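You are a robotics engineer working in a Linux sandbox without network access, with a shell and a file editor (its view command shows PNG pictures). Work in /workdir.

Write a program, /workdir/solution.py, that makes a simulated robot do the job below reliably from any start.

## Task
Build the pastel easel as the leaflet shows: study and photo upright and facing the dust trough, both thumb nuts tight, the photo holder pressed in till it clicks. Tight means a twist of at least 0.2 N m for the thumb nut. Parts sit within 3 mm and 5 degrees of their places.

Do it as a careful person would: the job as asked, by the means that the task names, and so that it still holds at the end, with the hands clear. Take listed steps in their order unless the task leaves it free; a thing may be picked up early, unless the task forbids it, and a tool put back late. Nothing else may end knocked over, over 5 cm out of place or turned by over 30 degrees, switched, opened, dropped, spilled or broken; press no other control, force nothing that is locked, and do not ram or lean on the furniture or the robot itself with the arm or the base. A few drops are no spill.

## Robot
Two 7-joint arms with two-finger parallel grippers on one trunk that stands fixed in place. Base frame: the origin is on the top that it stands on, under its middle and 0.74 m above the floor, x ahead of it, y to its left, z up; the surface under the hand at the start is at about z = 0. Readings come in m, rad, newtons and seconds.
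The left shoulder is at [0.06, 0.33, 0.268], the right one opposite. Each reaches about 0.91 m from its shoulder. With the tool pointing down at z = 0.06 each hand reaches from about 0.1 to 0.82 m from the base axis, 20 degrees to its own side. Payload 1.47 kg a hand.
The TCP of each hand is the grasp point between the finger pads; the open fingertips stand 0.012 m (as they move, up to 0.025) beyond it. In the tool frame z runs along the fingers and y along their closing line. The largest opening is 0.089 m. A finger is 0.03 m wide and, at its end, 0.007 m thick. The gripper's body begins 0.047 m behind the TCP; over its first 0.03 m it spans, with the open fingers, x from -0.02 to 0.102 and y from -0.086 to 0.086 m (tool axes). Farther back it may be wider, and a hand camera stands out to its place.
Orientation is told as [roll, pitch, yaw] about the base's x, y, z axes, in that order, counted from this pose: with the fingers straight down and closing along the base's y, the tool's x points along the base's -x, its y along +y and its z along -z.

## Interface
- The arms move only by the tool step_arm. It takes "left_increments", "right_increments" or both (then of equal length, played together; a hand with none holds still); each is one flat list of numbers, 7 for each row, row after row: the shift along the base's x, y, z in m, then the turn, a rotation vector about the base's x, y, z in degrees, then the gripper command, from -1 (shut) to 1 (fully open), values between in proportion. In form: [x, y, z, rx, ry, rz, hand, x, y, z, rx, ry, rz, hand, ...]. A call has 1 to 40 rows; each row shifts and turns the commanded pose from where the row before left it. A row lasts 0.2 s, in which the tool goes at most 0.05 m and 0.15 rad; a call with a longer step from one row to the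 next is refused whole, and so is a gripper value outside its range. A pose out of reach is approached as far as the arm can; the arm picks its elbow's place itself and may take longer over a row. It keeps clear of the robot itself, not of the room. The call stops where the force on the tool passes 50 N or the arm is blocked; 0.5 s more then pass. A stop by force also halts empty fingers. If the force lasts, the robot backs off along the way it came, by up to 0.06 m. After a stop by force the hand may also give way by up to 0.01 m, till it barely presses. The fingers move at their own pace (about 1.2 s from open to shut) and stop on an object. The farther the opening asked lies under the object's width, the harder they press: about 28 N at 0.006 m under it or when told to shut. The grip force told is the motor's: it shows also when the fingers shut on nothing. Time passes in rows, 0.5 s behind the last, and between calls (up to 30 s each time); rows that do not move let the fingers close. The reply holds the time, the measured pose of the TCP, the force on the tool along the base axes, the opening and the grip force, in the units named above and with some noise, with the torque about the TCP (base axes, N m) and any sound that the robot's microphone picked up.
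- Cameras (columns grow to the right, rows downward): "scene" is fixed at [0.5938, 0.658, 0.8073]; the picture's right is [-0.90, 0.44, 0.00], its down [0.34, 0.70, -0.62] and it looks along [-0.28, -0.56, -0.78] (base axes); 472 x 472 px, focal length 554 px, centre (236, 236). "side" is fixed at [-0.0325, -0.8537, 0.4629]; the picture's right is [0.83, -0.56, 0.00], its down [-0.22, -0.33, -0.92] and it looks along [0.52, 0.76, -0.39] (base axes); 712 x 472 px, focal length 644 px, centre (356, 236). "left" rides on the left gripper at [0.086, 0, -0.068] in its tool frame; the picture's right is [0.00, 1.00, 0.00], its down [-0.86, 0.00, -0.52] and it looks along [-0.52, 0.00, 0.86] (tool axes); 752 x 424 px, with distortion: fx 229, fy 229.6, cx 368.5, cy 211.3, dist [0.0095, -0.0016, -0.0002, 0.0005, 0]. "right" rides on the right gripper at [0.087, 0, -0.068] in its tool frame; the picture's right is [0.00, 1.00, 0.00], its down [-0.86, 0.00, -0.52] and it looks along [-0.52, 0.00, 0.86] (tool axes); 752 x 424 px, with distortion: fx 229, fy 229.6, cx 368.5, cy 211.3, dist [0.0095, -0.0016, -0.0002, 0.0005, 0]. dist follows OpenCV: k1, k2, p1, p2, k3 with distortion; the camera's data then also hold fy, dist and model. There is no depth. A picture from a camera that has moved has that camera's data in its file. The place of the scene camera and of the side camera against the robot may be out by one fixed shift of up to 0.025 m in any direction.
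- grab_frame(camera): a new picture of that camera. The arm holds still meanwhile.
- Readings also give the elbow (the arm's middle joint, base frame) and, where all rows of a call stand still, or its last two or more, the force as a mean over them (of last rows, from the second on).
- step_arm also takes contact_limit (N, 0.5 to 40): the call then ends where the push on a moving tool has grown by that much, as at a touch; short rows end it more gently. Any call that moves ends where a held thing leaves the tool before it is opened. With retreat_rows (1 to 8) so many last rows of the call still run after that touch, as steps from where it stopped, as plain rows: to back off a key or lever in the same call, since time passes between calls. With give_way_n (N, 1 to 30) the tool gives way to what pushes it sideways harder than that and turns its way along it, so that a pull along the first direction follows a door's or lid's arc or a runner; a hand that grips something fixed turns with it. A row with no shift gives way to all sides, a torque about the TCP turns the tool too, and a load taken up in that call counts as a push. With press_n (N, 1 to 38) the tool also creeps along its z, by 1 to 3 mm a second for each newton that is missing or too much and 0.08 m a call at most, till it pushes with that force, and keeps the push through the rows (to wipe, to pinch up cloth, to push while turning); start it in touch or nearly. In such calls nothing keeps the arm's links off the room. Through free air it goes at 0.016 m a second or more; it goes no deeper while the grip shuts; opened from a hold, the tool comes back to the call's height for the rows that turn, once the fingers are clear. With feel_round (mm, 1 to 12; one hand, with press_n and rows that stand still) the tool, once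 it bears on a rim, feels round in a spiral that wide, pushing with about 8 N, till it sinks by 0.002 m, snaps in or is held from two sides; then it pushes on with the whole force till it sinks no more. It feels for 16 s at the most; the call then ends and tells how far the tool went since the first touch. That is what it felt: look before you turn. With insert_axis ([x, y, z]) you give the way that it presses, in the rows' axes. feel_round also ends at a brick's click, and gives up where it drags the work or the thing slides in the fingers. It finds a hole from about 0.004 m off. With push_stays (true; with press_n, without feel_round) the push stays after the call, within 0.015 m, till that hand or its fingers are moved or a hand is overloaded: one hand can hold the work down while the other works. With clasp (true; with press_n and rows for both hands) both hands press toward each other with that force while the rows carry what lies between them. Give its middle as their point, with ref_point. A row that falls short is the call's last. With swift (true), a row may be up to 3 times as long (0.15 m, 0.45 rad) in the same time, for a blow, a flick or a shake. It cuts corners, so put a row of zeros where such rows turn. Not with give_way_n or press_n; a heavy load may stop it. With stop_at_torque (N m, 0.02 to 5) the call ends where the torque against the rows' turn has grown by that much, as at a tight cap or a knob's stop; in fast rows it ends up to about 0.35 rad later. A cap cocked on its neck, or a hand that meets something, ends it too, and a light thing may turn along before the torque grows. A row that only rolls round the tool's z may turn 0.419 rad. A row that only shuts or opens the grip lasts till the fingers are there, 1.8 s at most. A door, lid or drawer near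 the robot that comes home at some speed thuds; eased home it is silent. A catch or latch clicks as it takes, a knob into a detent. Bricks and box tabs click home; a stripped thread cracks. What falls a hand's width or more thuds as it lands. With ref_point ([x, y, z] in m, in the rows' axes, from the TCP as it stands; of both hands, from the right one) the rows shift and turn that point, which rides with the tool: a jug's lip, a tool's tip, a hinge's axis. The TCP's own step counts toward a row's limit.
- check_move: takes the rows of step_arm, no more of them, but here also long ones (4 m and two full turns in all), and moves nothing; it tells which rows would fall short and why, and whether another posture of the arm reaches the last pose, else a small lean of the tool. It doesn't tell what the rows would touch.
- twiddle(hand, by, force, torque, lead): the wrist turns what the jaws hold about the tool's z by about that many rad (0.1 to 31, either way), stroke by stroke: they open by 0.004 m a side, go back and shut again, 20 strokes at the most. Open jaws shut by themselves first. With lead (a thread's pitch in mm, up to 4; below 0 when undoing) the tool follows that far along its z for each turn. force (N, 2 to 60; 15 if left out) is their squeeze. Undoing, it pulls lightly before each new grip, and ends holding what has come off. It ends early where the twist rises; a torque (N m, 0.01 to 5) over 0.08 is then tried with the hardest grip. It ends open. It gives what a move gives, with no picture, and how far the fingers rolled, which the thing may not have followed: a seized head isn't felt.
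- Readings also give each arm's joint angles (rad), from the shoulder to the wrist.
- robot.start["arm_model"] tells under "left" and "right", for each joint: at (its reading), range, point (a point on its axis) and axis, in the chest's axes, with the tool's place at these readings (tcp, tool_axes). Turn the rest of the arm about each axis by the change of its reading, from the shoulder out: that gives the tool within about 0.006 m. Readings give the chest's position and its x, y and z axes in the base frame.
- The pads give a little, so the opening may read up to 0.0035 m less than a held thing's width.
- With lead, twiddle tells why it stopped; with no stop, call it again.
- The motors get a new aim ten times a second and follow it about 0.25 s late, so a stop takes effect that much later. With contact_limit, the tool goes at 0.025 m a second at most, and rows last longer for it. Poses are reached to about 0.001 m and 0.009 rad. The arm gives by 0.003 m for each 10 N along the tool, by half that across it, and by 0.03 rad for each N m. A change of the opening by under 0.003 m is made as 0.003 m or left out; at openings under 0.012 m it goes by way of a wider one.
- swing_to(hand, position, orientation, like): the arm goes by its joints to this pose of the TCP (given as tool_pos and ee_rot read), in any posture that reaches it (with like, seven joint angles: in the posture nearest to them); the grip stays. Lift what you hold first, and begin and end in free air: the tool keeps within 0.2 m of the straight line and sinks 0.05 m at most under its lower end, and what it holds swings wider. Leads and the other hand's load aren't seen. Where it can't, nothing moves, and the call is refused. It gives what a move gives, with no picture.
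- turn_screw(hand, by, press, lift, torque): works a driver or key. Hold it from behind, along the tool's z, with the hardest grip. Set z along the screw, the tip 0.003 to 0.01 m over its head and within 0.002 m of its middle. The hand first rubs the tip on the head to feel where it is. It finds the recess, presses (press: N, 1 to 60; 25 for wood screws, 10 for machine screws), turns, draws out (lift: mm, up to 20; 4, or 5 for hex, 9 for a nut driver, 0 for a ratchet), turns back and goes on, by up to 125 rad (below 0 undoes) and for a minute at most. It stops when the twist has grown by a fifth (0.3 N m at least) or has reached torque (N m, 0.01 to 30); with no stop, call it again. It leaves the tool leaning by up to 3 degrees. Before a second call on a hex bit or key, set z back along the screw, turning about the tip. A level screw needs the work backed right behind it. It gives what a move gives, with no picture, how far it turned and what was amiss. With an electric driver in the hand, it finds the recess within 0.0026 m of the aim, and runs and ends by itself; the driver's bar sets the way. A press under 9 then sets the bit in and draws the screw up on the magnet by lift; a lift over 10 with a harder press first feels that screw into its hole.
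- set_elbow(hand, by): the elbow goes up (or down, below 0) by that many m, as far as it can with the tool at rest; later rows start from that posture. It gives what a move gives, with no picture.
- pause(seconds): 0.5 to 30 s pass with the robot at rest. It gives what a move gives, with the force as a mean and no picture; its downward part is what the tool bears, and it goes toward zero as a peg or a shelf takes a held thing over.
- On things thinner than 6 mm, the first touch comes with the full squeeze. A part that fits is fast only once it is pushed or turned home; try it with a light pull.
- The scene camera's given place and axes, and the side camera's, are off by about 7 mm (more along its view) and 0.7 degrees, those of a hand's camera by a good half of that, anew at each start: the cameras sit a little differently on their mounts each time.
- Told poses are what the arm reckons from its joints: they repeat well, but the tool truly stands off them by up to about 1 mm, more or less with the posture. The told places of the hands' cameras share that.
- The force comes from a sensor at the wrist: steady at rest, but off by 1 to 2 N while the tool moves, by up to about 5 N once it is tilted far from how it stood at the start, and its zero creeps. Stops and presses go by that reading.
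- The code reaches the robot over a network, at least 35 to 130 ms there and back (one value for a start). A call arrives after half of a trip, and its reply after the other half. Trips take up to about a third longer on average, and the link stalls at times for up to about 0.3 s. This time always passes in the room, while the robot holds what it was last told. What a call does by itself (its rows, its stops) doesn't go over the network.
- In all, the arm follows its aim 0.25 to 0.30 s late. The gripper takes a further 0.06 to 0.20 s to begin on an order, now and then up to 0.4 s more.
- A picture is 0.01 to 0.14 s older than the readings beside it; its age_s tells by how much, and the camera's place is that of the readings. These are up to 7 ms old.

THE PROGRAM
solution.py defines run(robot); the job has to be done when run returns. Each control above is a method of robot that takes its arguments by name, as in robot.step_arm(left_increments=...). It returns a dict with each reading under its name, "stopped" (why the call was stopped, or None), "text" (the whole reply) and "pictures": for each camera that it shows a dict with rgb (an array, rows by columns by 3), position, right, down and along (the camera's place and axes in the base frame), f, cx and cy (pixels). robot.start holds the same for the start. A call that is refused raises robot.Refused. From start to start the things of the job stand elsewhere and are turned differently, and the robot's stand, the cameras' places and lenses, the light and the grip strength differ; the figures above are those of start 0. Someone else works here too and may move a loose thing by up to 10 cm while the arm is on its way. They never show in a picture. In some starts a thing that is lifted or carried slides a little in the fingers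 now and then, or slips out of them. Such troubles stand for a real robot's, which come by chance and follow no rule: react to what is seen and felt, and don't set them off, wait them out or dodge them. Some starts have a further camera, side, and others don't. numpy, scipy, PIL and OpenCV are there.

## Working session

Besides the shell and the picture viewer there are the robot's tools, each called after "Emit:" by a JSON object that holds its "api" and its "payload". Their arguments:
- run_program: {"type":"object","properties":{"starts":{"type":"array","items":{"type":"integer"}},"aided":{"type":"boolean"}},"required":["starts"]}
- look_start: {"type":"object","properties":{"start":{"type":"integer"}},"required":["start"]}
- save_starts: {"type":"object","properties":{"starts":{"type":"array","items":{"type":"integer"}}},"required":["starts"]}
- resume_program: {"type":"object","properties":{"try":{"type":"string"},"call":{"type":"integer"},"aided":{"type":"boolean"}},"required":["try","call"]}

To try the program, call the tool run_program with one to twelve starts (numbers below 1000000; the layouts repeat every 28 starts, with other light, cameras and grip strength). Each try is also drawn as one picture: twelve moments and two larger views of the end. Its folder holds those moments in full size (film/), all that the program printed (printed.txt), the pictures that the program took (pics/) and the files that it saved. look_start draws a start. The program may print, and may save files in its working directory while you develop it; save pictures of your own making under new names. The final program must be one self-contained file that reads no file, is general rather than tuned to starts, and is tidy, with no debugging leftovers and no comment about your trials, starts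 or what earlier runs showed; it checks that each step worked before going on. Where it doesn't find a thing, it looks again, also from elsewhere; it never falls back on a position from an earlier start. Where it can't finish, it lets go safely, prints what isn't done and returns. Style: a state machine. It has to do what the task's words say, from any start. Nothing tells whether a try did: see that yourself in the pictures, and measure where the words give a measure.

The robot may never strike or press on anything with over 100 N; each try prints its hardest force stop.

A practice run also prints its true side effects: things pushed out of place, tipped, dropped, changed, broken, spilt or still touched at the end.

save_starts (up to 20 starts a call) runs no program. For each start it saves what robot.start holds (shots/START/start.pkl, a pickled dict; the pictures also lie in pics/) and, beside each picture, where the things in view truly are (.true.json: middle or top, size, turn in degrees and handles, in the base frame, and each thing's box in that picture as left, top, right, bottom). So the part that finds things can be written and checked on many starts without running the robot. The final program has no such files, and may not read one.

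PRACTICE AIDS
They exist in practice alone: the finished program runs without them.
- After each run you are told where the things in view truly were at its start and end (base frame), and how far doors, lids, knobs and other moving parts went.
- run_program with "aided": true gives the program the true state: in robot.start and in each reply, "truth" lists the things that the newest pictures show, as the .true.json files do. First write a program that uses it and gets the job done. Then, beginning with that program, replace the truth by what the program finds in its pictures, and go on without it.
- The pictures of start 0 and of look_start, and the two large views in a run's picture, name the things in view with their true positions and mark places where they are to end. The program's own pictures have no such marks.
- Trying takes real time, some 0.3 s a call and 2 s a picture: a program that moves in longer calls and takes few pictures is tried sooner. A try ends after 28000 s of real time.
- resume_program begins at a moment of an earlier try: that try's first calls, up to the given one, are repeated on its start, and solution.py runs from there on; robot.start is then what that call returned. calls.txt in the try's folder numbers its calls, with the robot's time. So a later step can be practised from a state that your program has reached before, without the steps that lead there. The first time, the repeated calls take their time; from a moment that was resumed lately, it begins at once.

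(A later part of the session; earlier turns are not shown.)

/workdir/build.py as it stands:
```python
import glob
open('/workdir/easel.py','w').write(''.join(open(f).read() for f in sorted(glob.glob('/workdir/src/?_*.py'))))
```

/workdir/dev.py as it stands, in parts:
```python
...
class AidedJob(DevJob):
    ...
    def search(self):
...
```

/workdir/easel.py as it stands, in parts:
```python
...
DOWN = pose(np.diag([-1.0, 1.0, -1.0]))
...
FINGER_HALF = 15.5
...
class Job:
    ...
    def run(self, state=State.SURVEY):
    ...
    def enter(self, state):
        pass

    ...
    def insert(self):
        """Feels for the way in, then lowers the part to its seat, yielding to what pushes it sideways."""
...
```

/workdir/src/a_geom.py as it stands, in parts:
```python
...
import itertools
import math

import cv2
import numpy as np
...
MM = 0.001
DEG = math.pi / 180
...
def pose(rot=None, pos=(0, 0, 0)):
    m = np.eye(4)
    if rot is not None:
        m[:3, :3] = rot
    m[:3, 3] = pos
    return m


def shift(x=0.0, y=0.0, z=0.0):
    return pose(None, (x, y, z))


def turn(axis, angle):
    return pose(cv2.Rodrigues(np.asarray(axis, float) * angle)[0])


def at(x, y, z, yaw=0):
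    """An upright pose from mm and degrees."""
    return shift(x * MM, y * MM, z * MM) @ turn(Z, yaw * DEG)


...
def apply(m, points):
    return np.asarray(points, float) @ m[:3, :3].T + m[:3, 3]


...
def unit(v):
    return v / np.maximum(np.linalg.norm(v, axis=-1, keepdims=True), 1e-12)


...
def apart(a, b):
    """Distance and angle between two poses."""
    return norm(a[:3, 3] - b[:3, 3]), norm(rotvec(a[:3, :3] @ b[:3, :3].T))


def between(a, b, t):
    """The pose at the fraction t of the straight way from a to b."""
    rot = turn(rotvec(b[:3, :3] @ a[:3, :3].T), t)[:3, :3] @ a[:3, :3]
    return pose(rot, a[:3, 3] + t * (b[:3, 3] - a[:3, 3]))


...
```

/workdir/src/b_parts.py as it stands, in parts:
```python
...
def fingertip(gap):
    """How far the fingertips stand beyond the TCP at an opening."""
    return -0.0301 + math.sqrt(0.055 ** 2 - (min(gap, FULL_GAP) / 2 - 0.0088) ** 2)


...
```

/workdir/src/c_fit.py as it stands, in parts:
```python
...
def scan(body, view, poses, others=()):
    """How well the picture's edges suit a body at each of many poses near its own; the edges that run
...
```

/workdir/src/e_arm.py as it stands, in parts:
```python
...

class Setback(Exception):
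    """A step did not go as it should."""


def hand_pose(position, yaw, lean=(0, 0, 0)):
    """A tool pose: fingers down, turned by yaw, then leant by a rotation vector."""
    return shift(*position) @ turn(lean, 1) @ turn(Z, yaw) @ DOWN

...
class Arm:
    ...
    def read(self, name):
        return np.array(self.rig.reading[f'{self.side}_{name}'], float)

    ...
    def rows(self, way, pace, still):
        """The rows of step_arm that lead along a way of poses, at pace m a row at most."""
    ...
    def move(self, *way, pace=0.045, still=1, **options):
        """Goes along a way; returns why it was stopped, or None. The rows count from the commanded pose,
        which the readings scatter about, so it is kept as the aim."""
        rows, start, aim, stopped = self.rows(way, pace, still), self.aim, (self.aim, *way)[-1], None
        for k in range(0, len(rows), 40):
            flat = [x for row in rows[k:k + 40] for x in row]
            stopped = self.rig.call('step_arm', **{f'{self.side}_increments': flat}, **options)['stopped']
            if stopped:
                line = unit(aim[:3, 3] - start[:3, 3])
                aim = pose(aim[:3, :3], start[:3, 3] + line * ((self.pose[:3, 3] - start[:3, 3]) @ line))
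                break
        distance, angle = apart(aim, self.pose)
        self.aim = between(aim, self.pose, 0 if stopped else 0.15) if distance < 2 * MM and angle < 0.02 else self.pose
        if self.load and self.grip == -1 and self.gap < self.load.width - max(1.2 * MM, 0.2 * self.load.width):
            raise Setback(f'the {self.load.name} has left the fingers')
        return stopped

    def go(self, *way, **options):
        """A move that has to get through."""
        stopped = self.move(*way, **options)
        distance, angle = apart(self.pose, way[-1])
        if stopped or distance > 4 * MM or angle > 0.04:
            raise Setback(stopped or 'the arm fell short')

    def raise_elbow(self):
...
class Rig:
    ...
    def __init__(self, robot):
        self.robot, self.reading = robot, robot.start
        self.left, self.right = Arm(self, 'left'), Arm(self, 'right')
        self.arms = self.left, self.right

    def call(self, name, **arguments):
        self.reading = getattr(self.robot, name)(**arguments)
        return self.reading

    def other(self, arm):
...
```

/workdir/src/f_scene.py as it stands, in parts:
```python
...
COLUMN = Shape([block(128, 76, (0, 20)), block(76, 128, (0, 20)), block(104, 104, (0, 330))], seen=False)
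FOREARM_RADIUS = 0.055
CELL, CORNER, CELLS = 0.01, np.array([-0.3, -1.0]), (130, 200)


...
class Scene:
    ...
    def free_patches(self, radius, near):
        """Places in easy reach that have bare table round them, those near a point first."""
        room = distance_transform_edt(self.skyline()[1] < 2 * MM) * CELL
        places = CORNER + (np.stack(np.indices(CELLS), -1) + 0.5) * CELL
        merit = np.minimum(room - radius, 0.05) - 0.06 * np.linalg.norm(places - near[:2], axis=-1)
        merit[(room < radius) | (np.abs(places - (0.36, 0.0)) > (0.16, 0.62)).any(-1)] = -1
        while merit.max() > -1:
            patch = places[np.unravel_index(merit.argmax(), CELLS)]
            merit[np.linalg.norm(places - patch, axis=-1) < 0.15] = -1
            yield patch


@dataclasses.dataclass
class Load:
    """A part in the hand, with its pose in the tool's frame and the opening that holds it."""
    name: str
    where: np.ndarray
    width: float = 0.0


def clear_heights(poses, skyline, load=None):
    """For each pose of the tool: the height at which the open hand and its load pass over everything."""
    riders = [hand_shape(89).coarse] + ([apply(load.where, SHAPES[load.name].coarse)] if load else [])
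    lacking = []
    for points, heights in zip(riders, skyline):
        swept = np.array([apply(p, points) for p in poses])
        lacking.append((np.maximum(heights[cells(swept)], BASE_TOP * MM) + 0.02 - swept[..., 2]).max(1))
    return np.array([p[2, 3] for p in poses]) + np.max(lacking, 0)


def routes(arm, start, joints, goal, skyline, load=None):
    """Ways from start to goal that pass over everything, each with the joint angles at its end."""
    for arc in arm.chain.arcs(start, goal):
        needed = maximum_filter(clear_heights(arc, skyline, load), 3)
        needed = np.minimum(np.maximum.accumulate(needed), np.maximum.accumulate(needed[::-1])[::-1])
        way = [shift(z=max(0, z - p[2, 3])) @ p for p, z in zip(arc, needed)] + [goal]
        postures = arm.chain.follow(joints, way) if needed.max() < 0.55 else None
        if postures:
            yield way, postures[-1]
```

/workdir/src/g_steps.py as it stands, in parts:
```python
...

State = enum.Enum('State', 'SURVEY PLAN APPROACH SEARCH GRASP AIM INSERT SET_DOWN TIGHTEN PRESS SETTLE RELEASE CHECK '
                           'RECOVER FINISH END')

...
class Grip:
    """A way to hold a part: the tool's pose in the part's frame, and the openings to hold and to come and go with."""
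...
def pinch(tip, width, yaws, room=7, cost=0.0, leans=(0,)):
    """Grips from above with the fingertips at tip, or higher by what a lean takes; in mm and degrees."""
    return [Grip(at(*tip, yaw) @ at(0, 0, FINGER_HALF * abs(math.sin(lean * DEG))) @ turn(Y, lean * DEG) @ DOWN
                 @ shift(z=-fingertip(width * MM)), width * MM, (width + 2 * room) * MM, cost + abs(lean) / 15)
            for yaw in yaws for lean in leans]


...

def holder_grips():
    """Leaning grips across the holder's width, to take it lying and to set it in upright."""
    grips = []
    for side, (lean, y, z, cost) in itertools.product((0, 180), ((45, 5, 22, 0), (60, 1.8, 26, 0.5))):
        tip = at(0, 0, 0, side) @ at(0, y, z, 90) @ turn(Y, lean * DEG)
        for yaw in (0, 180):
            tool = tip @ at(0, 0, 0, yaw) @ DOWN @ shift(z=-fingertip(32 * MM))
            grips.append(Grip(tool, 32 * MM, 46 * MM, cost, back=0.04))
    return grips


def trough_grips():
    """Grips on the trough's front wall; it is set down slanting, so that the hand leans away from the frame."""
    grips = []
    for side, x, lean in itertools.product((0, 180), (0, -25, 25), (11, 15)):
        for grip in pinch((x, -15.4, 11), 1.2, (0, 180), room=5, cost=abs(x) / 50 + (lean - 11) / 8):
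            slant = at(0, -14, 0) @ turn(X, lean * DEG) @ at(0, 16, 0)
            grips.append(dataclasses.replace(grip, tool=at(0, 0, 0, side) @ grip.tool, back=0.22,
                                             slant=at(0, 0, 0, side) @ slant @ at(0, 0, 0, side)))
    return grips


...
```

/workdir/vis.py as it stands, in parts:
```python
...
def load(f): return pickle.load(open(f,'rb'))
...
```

View /workdir/tmp/a.png

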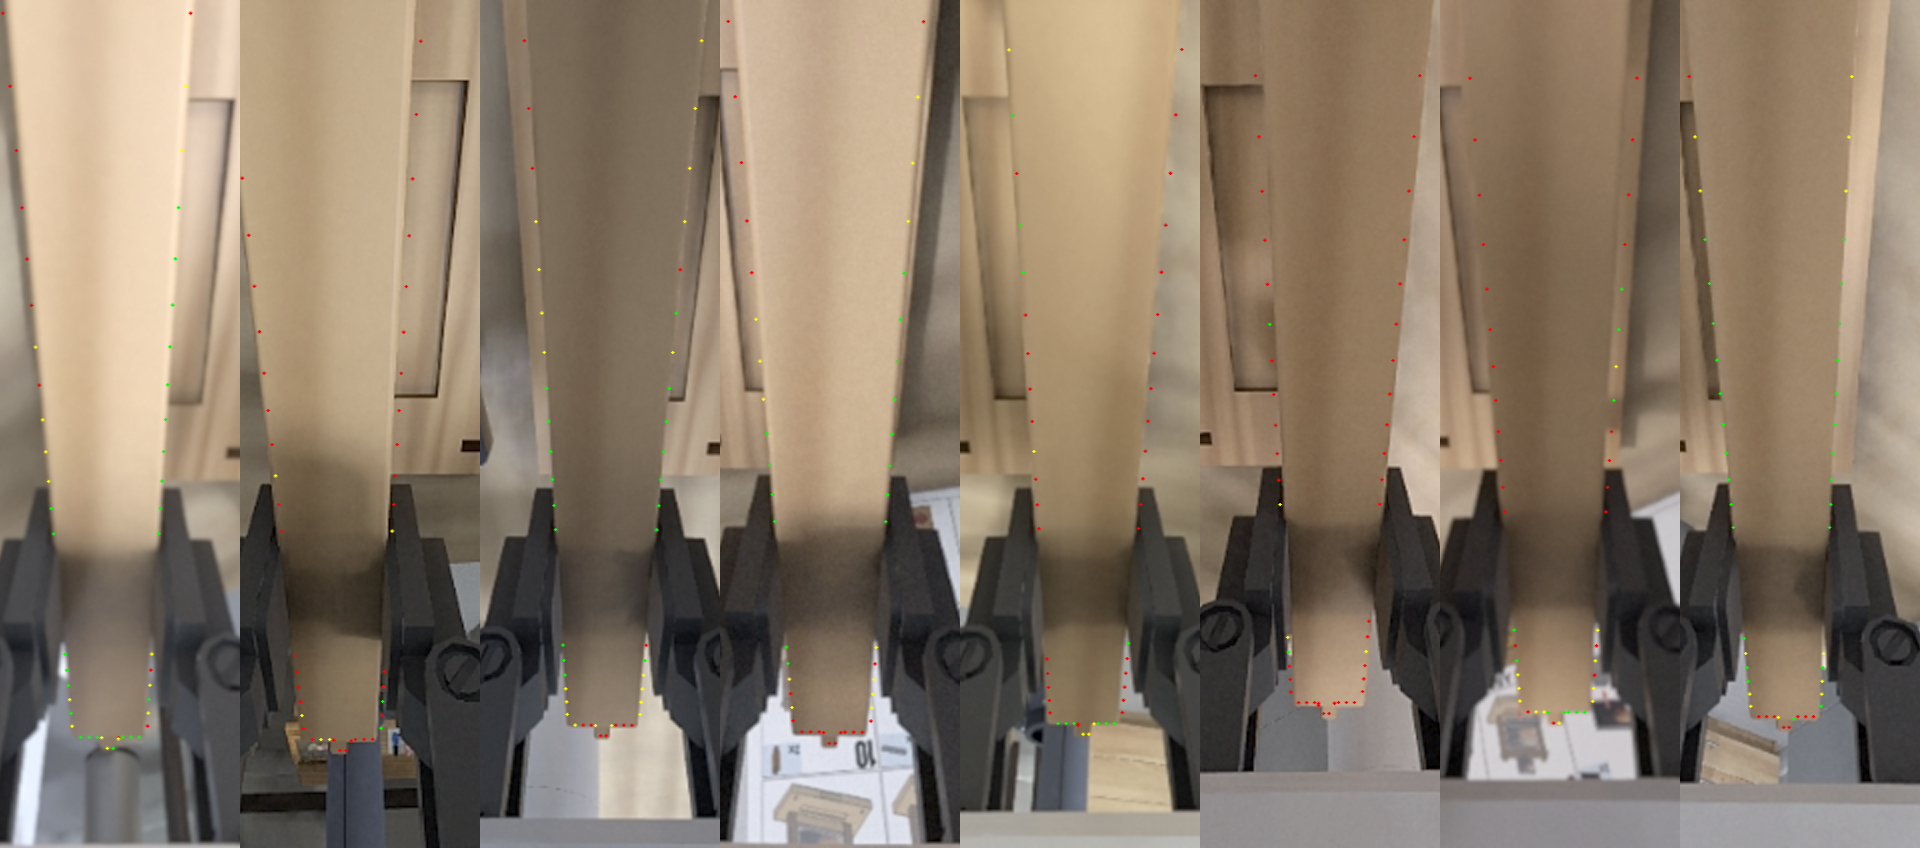

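```bash
cd /workdir
python - <<'E'
def sub(f,a,b):
    s=open(f).read(); assert s.count(a)==1,(f,a,s.count(a)); open(f,'w').write(s.replace(a,b))
f='src/e_arm.py'
sub(f,'''class Setback(Exception):
    """A step did not go as it should."""
''','''class Setback(Exception):
    """A step did not go as it should."""


class NoWay(Setback):
    """An arm cannot get to where it is wanted."""
''')
sub(f,'''        rows, start, aim, stopped = self.rows(way, pace, still), self.aim, (self.aim, *way)[-1], None
        for k in range(0, len(rows), 40):
            flat = [x for row in rows[k:k + 40] for x in row]
            stopped = self.rig.call('step_arm', **{f'{self.side}_increments': flat}, **options)['stopped']
            if stopped:
                line = unit(aim[:3, 3] - start[:3, 3])
                aim = pose(aim[:3, :3], start[:3, 3] + line * ((self.pose[:3, 3] - start[:3, 3]) @ line))
                break
        distance, angle = apart(aim, self.pose)
        self.aim = between(aim, self.pose, 0 if stopped else 0.15) if distance < 2 * MM and angle < 0.02 else self.pose
        if self.load and self.grip == -1 and self.gap < self.load.width - max(1.2 * MM, 0.2 * self.load.width):
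            raise Setback(f'the {self.load.name} has left the fingers')
        return stopped

    def go(self, *way, **options):
        """A move that has to get through."""
        stopped = self.move(*way, **options)
        distance, angle = apart(self.pose, way[-1])
        if stopped or distance > 4 * MM or angle > 0.04:
            raise Setback(stopped or 'the arm fell short')
''','''        rows, start, stopped = self.rows(way, pace, still), self.aim, None
        for k in range(0, len(rows), 40):
            flat = [x for row in rows[k:k + 40] for x in row]
            stopped = stopped or self.rig.call('step_arm', **{f'{self.side}_increments': flat}, **options)['stopped']
        self.aim = (start, *way)[-1]
        if stopped:
            line = unit(self.aim[:3, 3] - start[:3, 3])
            self.aim = pose(self.aim[:3, :3], start[:3, 3] + line * ((self.pose[:3, 3] - start[:3, 3]) @ line))
            self.aim = self.aim if self.near(self.aim, 2 * MM) else self.pose
        elif self.near(self.aim, 2 * MM):
            self.aim = between(self.aim, self.pose, 0.15)
        if self.load and self.grip == -1 and not self.holds():
            raise Setback(f'the {self.load.name} has left the fingers')
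        return stopped

    def go(self, *way, **options):
        """A move that has to get through; an arm that lags gets time, and then one correction."""
        stopped = self.move(*way, **options)
        if not stopped and not self.near(way[-1], 3 * MM):
            self.move(still=4)
            self.aim = self.pose
            stopped = self.move(way[-1], **options)
        if stopped or not self.near(way[-1], 4 * MM):
            self.aim = self.pose
            raise Setback(stopped or 'the arm fell short')

    def near(self, goal, tolerance):
        distance, angle = apart(goal, self.pose)
        return distance < tolerance and angle < 10 * tolerance

    def holds(self):
        return bool(self.load) and self.gap > self.load.width - max(1.2 * MM, 0.2 * self.load.width)
''')
sub(f,'''        self.robot, self.reading = robot, robot.start
''','''        self.robot, self.reading = robot, robot.start
        self.clicked = False
''')
sub(f,'''        self.reading = getattr(self.robot, name)(**arguments)
''','''        self.reading = getattr(self.robot, name)(**arguments)
        self.clicked |= bool(re.search(r'heard.*(snap|click)', self.reading['text']))
''')
sub('src/a_geom.py','import math\n','import math\nimport re\n')

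f='src/f_scene.py'
sub(f,'''        merit[(room < radius) | (np.abs(places - (0.36, 0.0)) > (0.16, 0.62)).any(-1)] = -1
''','''        reachable = ((places > (0.2, -0.55)) & (places < (0.52, self.where['stand'][1, 3] + 0.04))).all(-1)
        merit[(room < radius) | ~reachable] = -1
''')
sub(f,'''    """A part in the hand, with its pose in the tool's frame and the opening that holds it."""
    name: str
    where: np.ndarray
    width: float = 0.0
''','''    """A part in the hand: its pose in the tool's frame, the opening that holds it, and the pose it was taken in."""
    name: str
    where: np.ndarray
    width: float = 0.0
    taken: np.ndarray = None
''')
sub(f,'''    """For each pose of the tool: the height at which the open hand and its load pass over everything."""''',
'''    """For each pose of the tool: the height at which the open hand and its load, even if that has slid,
    pass over everything."""''')
sub(f,'''    for points, heights in zip(riders, skyline):''','''    for points, heights, margin in zip(riders, skyline, (0.02, HOVER)):''')
sub(f,'''BASE_TOP * MM) + 0.02 - swept''','''BASE_TOP * MM) + margin - swept''')
sub(f,'''FOREARM_RADIUS = 0.055
''','''FOREARM_RADIUS = 0.055
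HOVER = 0.045
''')

f='src/g_steps.py'
sub(f,'''State = enum.Enum('State', 'SURVEY PLAN APPROACH SEARCH GRASP AIM INSERT SET_DOWN TIGHTEN PRESS SETTLE RELEASE CHECK '
                           'RECOVER FINISH END')''','''State = enum.Enum('State', 'SURVEY PLAN APPROACH SEARCH GRASP SET_DOWN AIM SQUARE INSERT TIGHTEN PRESS SETTLE RELEASE '
                           'CHECK RECOVER FINISH END')''')
sub(f,'''def holder_grips():
    """Leaning grips across the holder's width, to take it lying and to set it in upright."""
    grips = []
    for side, (lean, y, z, cost) in itertools.product((0, 180), ((45, 5, 22, 0), (60, 1.8, 26, 0.5))):
        tip = at(0, 0, 0, side) @ at(0, y, z, 90) @ turn(Y, lean * DEG)
        for yaw in (0, 180):
            tool = tip @ at(0, 0, 0, yaw) @ DOWN @ shift(z=-fingertip(32 * MM))
            grips.append(Grip(tool, 32 * MM, 46 * MM, cost, back=0.04))
    return grips
''','''def righting_grips(width, thickness, height, sides, yaws=(0,), cost=0.0):
    """Grips that lean half-way, to take a part that lies on its side and to set it in upright."""
    grips = []
    for side, lean, yaw in itertools.product(sides, (45, 60), yaws):
        out = max(0, FINGER_HALF * math.cos(lean * DEG) + 2 - thickness / 2)
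        tip = at(0, 0, 0, side) @ at(0, out, height + (lean - 45) / 4, 90) @ turn(Y, lean * DEG)
        tool = tip @ at(0, 0, 0, yaw) @ DOWN @ shift(z=-fingertip(width * MM))
        grips.append(Grip(tool, width * MM, (width + 14) * MM, cost + (lean - 45) / 30, back=0.02))
    return grips
''')
sub(f,'''pinch((x, -15.4, 11), 1.2, (0, 180), room=5,''','''pinch((x, -14.5, 9), 3, (0, 180), room=5,''')
sub(f,'''back=0.22,''','''back=0.19,''')
s=open(f).read(); s=s[:s.index('@dataclasses.dataclass\nclass Step')]+'''@dataclasses.dataclass
class Step:
    """One part to put in: its seats, its grips, how deep it goes in (mm), and what follows. A flat part can be
    stood on the base to be gripped anew; a push fit takes so many newtons to enter."""
    part: str
    seats: object
    grips: list
    depth: float
    then: State = State.RELEASE
    flat: bool = False
    push_fit: float = 0


POSTS, NUTS, FORKS = ('post 1', 'post 2'), ('nut 1', 'nut 2'), ('fork 1', 'fork 2')
LEANS = (0, -15, 15)
POST_GRIPS = (pinch((0, 0, 128), 28, (0, 180), leans=LEANS) + pinch((0, 0, 128), 26, (90, 270), 5, 1, LEANS)
              + righting_grips(26, 28, 105, (0, 180), cost=3) + righting_grips(28, 26, 105, (90, 270), cost=3))
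FORK_GRIPS = (pinch((0, 0, 38), 16, (90, 270), 6, leans=LEANS) + pinch((0, 0, 38), 26, (0, 180), 6, leans=LEANS)
              + righting_grips(16, 26, 48, (0, 180), cost=3) + righting_grips(26, 16, 48, (90, 270), cost=3))
STEPS = [
    *(Step(post, post_seats, POST_GRIPS, 20) for post in POSTS),
    Step('ledge', ledge_seats, pinch((24.5, 0, 5), 22, (0,), 6) + pinch((-24.5, 0, 5), 22, (180,), 6), 149, flat=True),
    Step('study', study_seats, pinch((-28, 0, 76), 5, (0,)) + pinch((28, 0, 76), 5, (180,)), 121, flat=True),
    Step('rail', rail_seats, pinch((-22, 0, 2.5), 28, (0,), 6) + pinch((22, 0, 2.5), 28, (180,), 6), 27, flat=True),
    *(Step(nut, nut_seats, pinch((0, 0, 3.5), 26, range(0, 360, 45), 5, leans=LEANS), 6, State.TIGHTEN) for nut in NUTS),
    Step('holder', holder_seats, righting_grips(32, 16, 22, (0, 180), (0, 180)) + pinch((0, 0, 14), 32, (90, 270), cost=1),
         11, State.PRESS, push_fit=14),
    Step('photo', photo_seats, pinch((0, 0, 28), 2, (0, 180)), 15, flat=True),
    Step('trough', trough_seats, trough_grips(), 5, State.SETTLE, flat=True),
    *(Step(fork, fork_seats, FORK_GRIPS, 16) for fork in FORKS),
    Step('stick', stick_seats, pinch((0, 0, -8), 12, (0, 180)) + pinch((0, 0, -3.5), 12, (0, 180), cost=2), 11),
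]
'''
open(f,'w').write(s)
E
python - <<'E'
import sys; sys.path.insert(0,'/workdir')
import subprocess; subprocess.run(['python','/workdir/build.py'])
from dv import *
for g in righting_grips(32,16,22,(0,),(0,180)):
    cam=apply(g.tool,(0.086,0,-0.068)); print(np.round(apply(g.tool,(0,0,fingertip(.032)))*1000,1),np.round(cam*1000))
E
```

```text
[ 0.  5. 22.] [  0.  10. 148.]
[ 0.  5. 22.] [  0. 131.  27.]
[ 0.   1.8 25.8] [  0.  39. 146.]
[ 0.   1.8 25.8] [  0. 125.  -3.]
```

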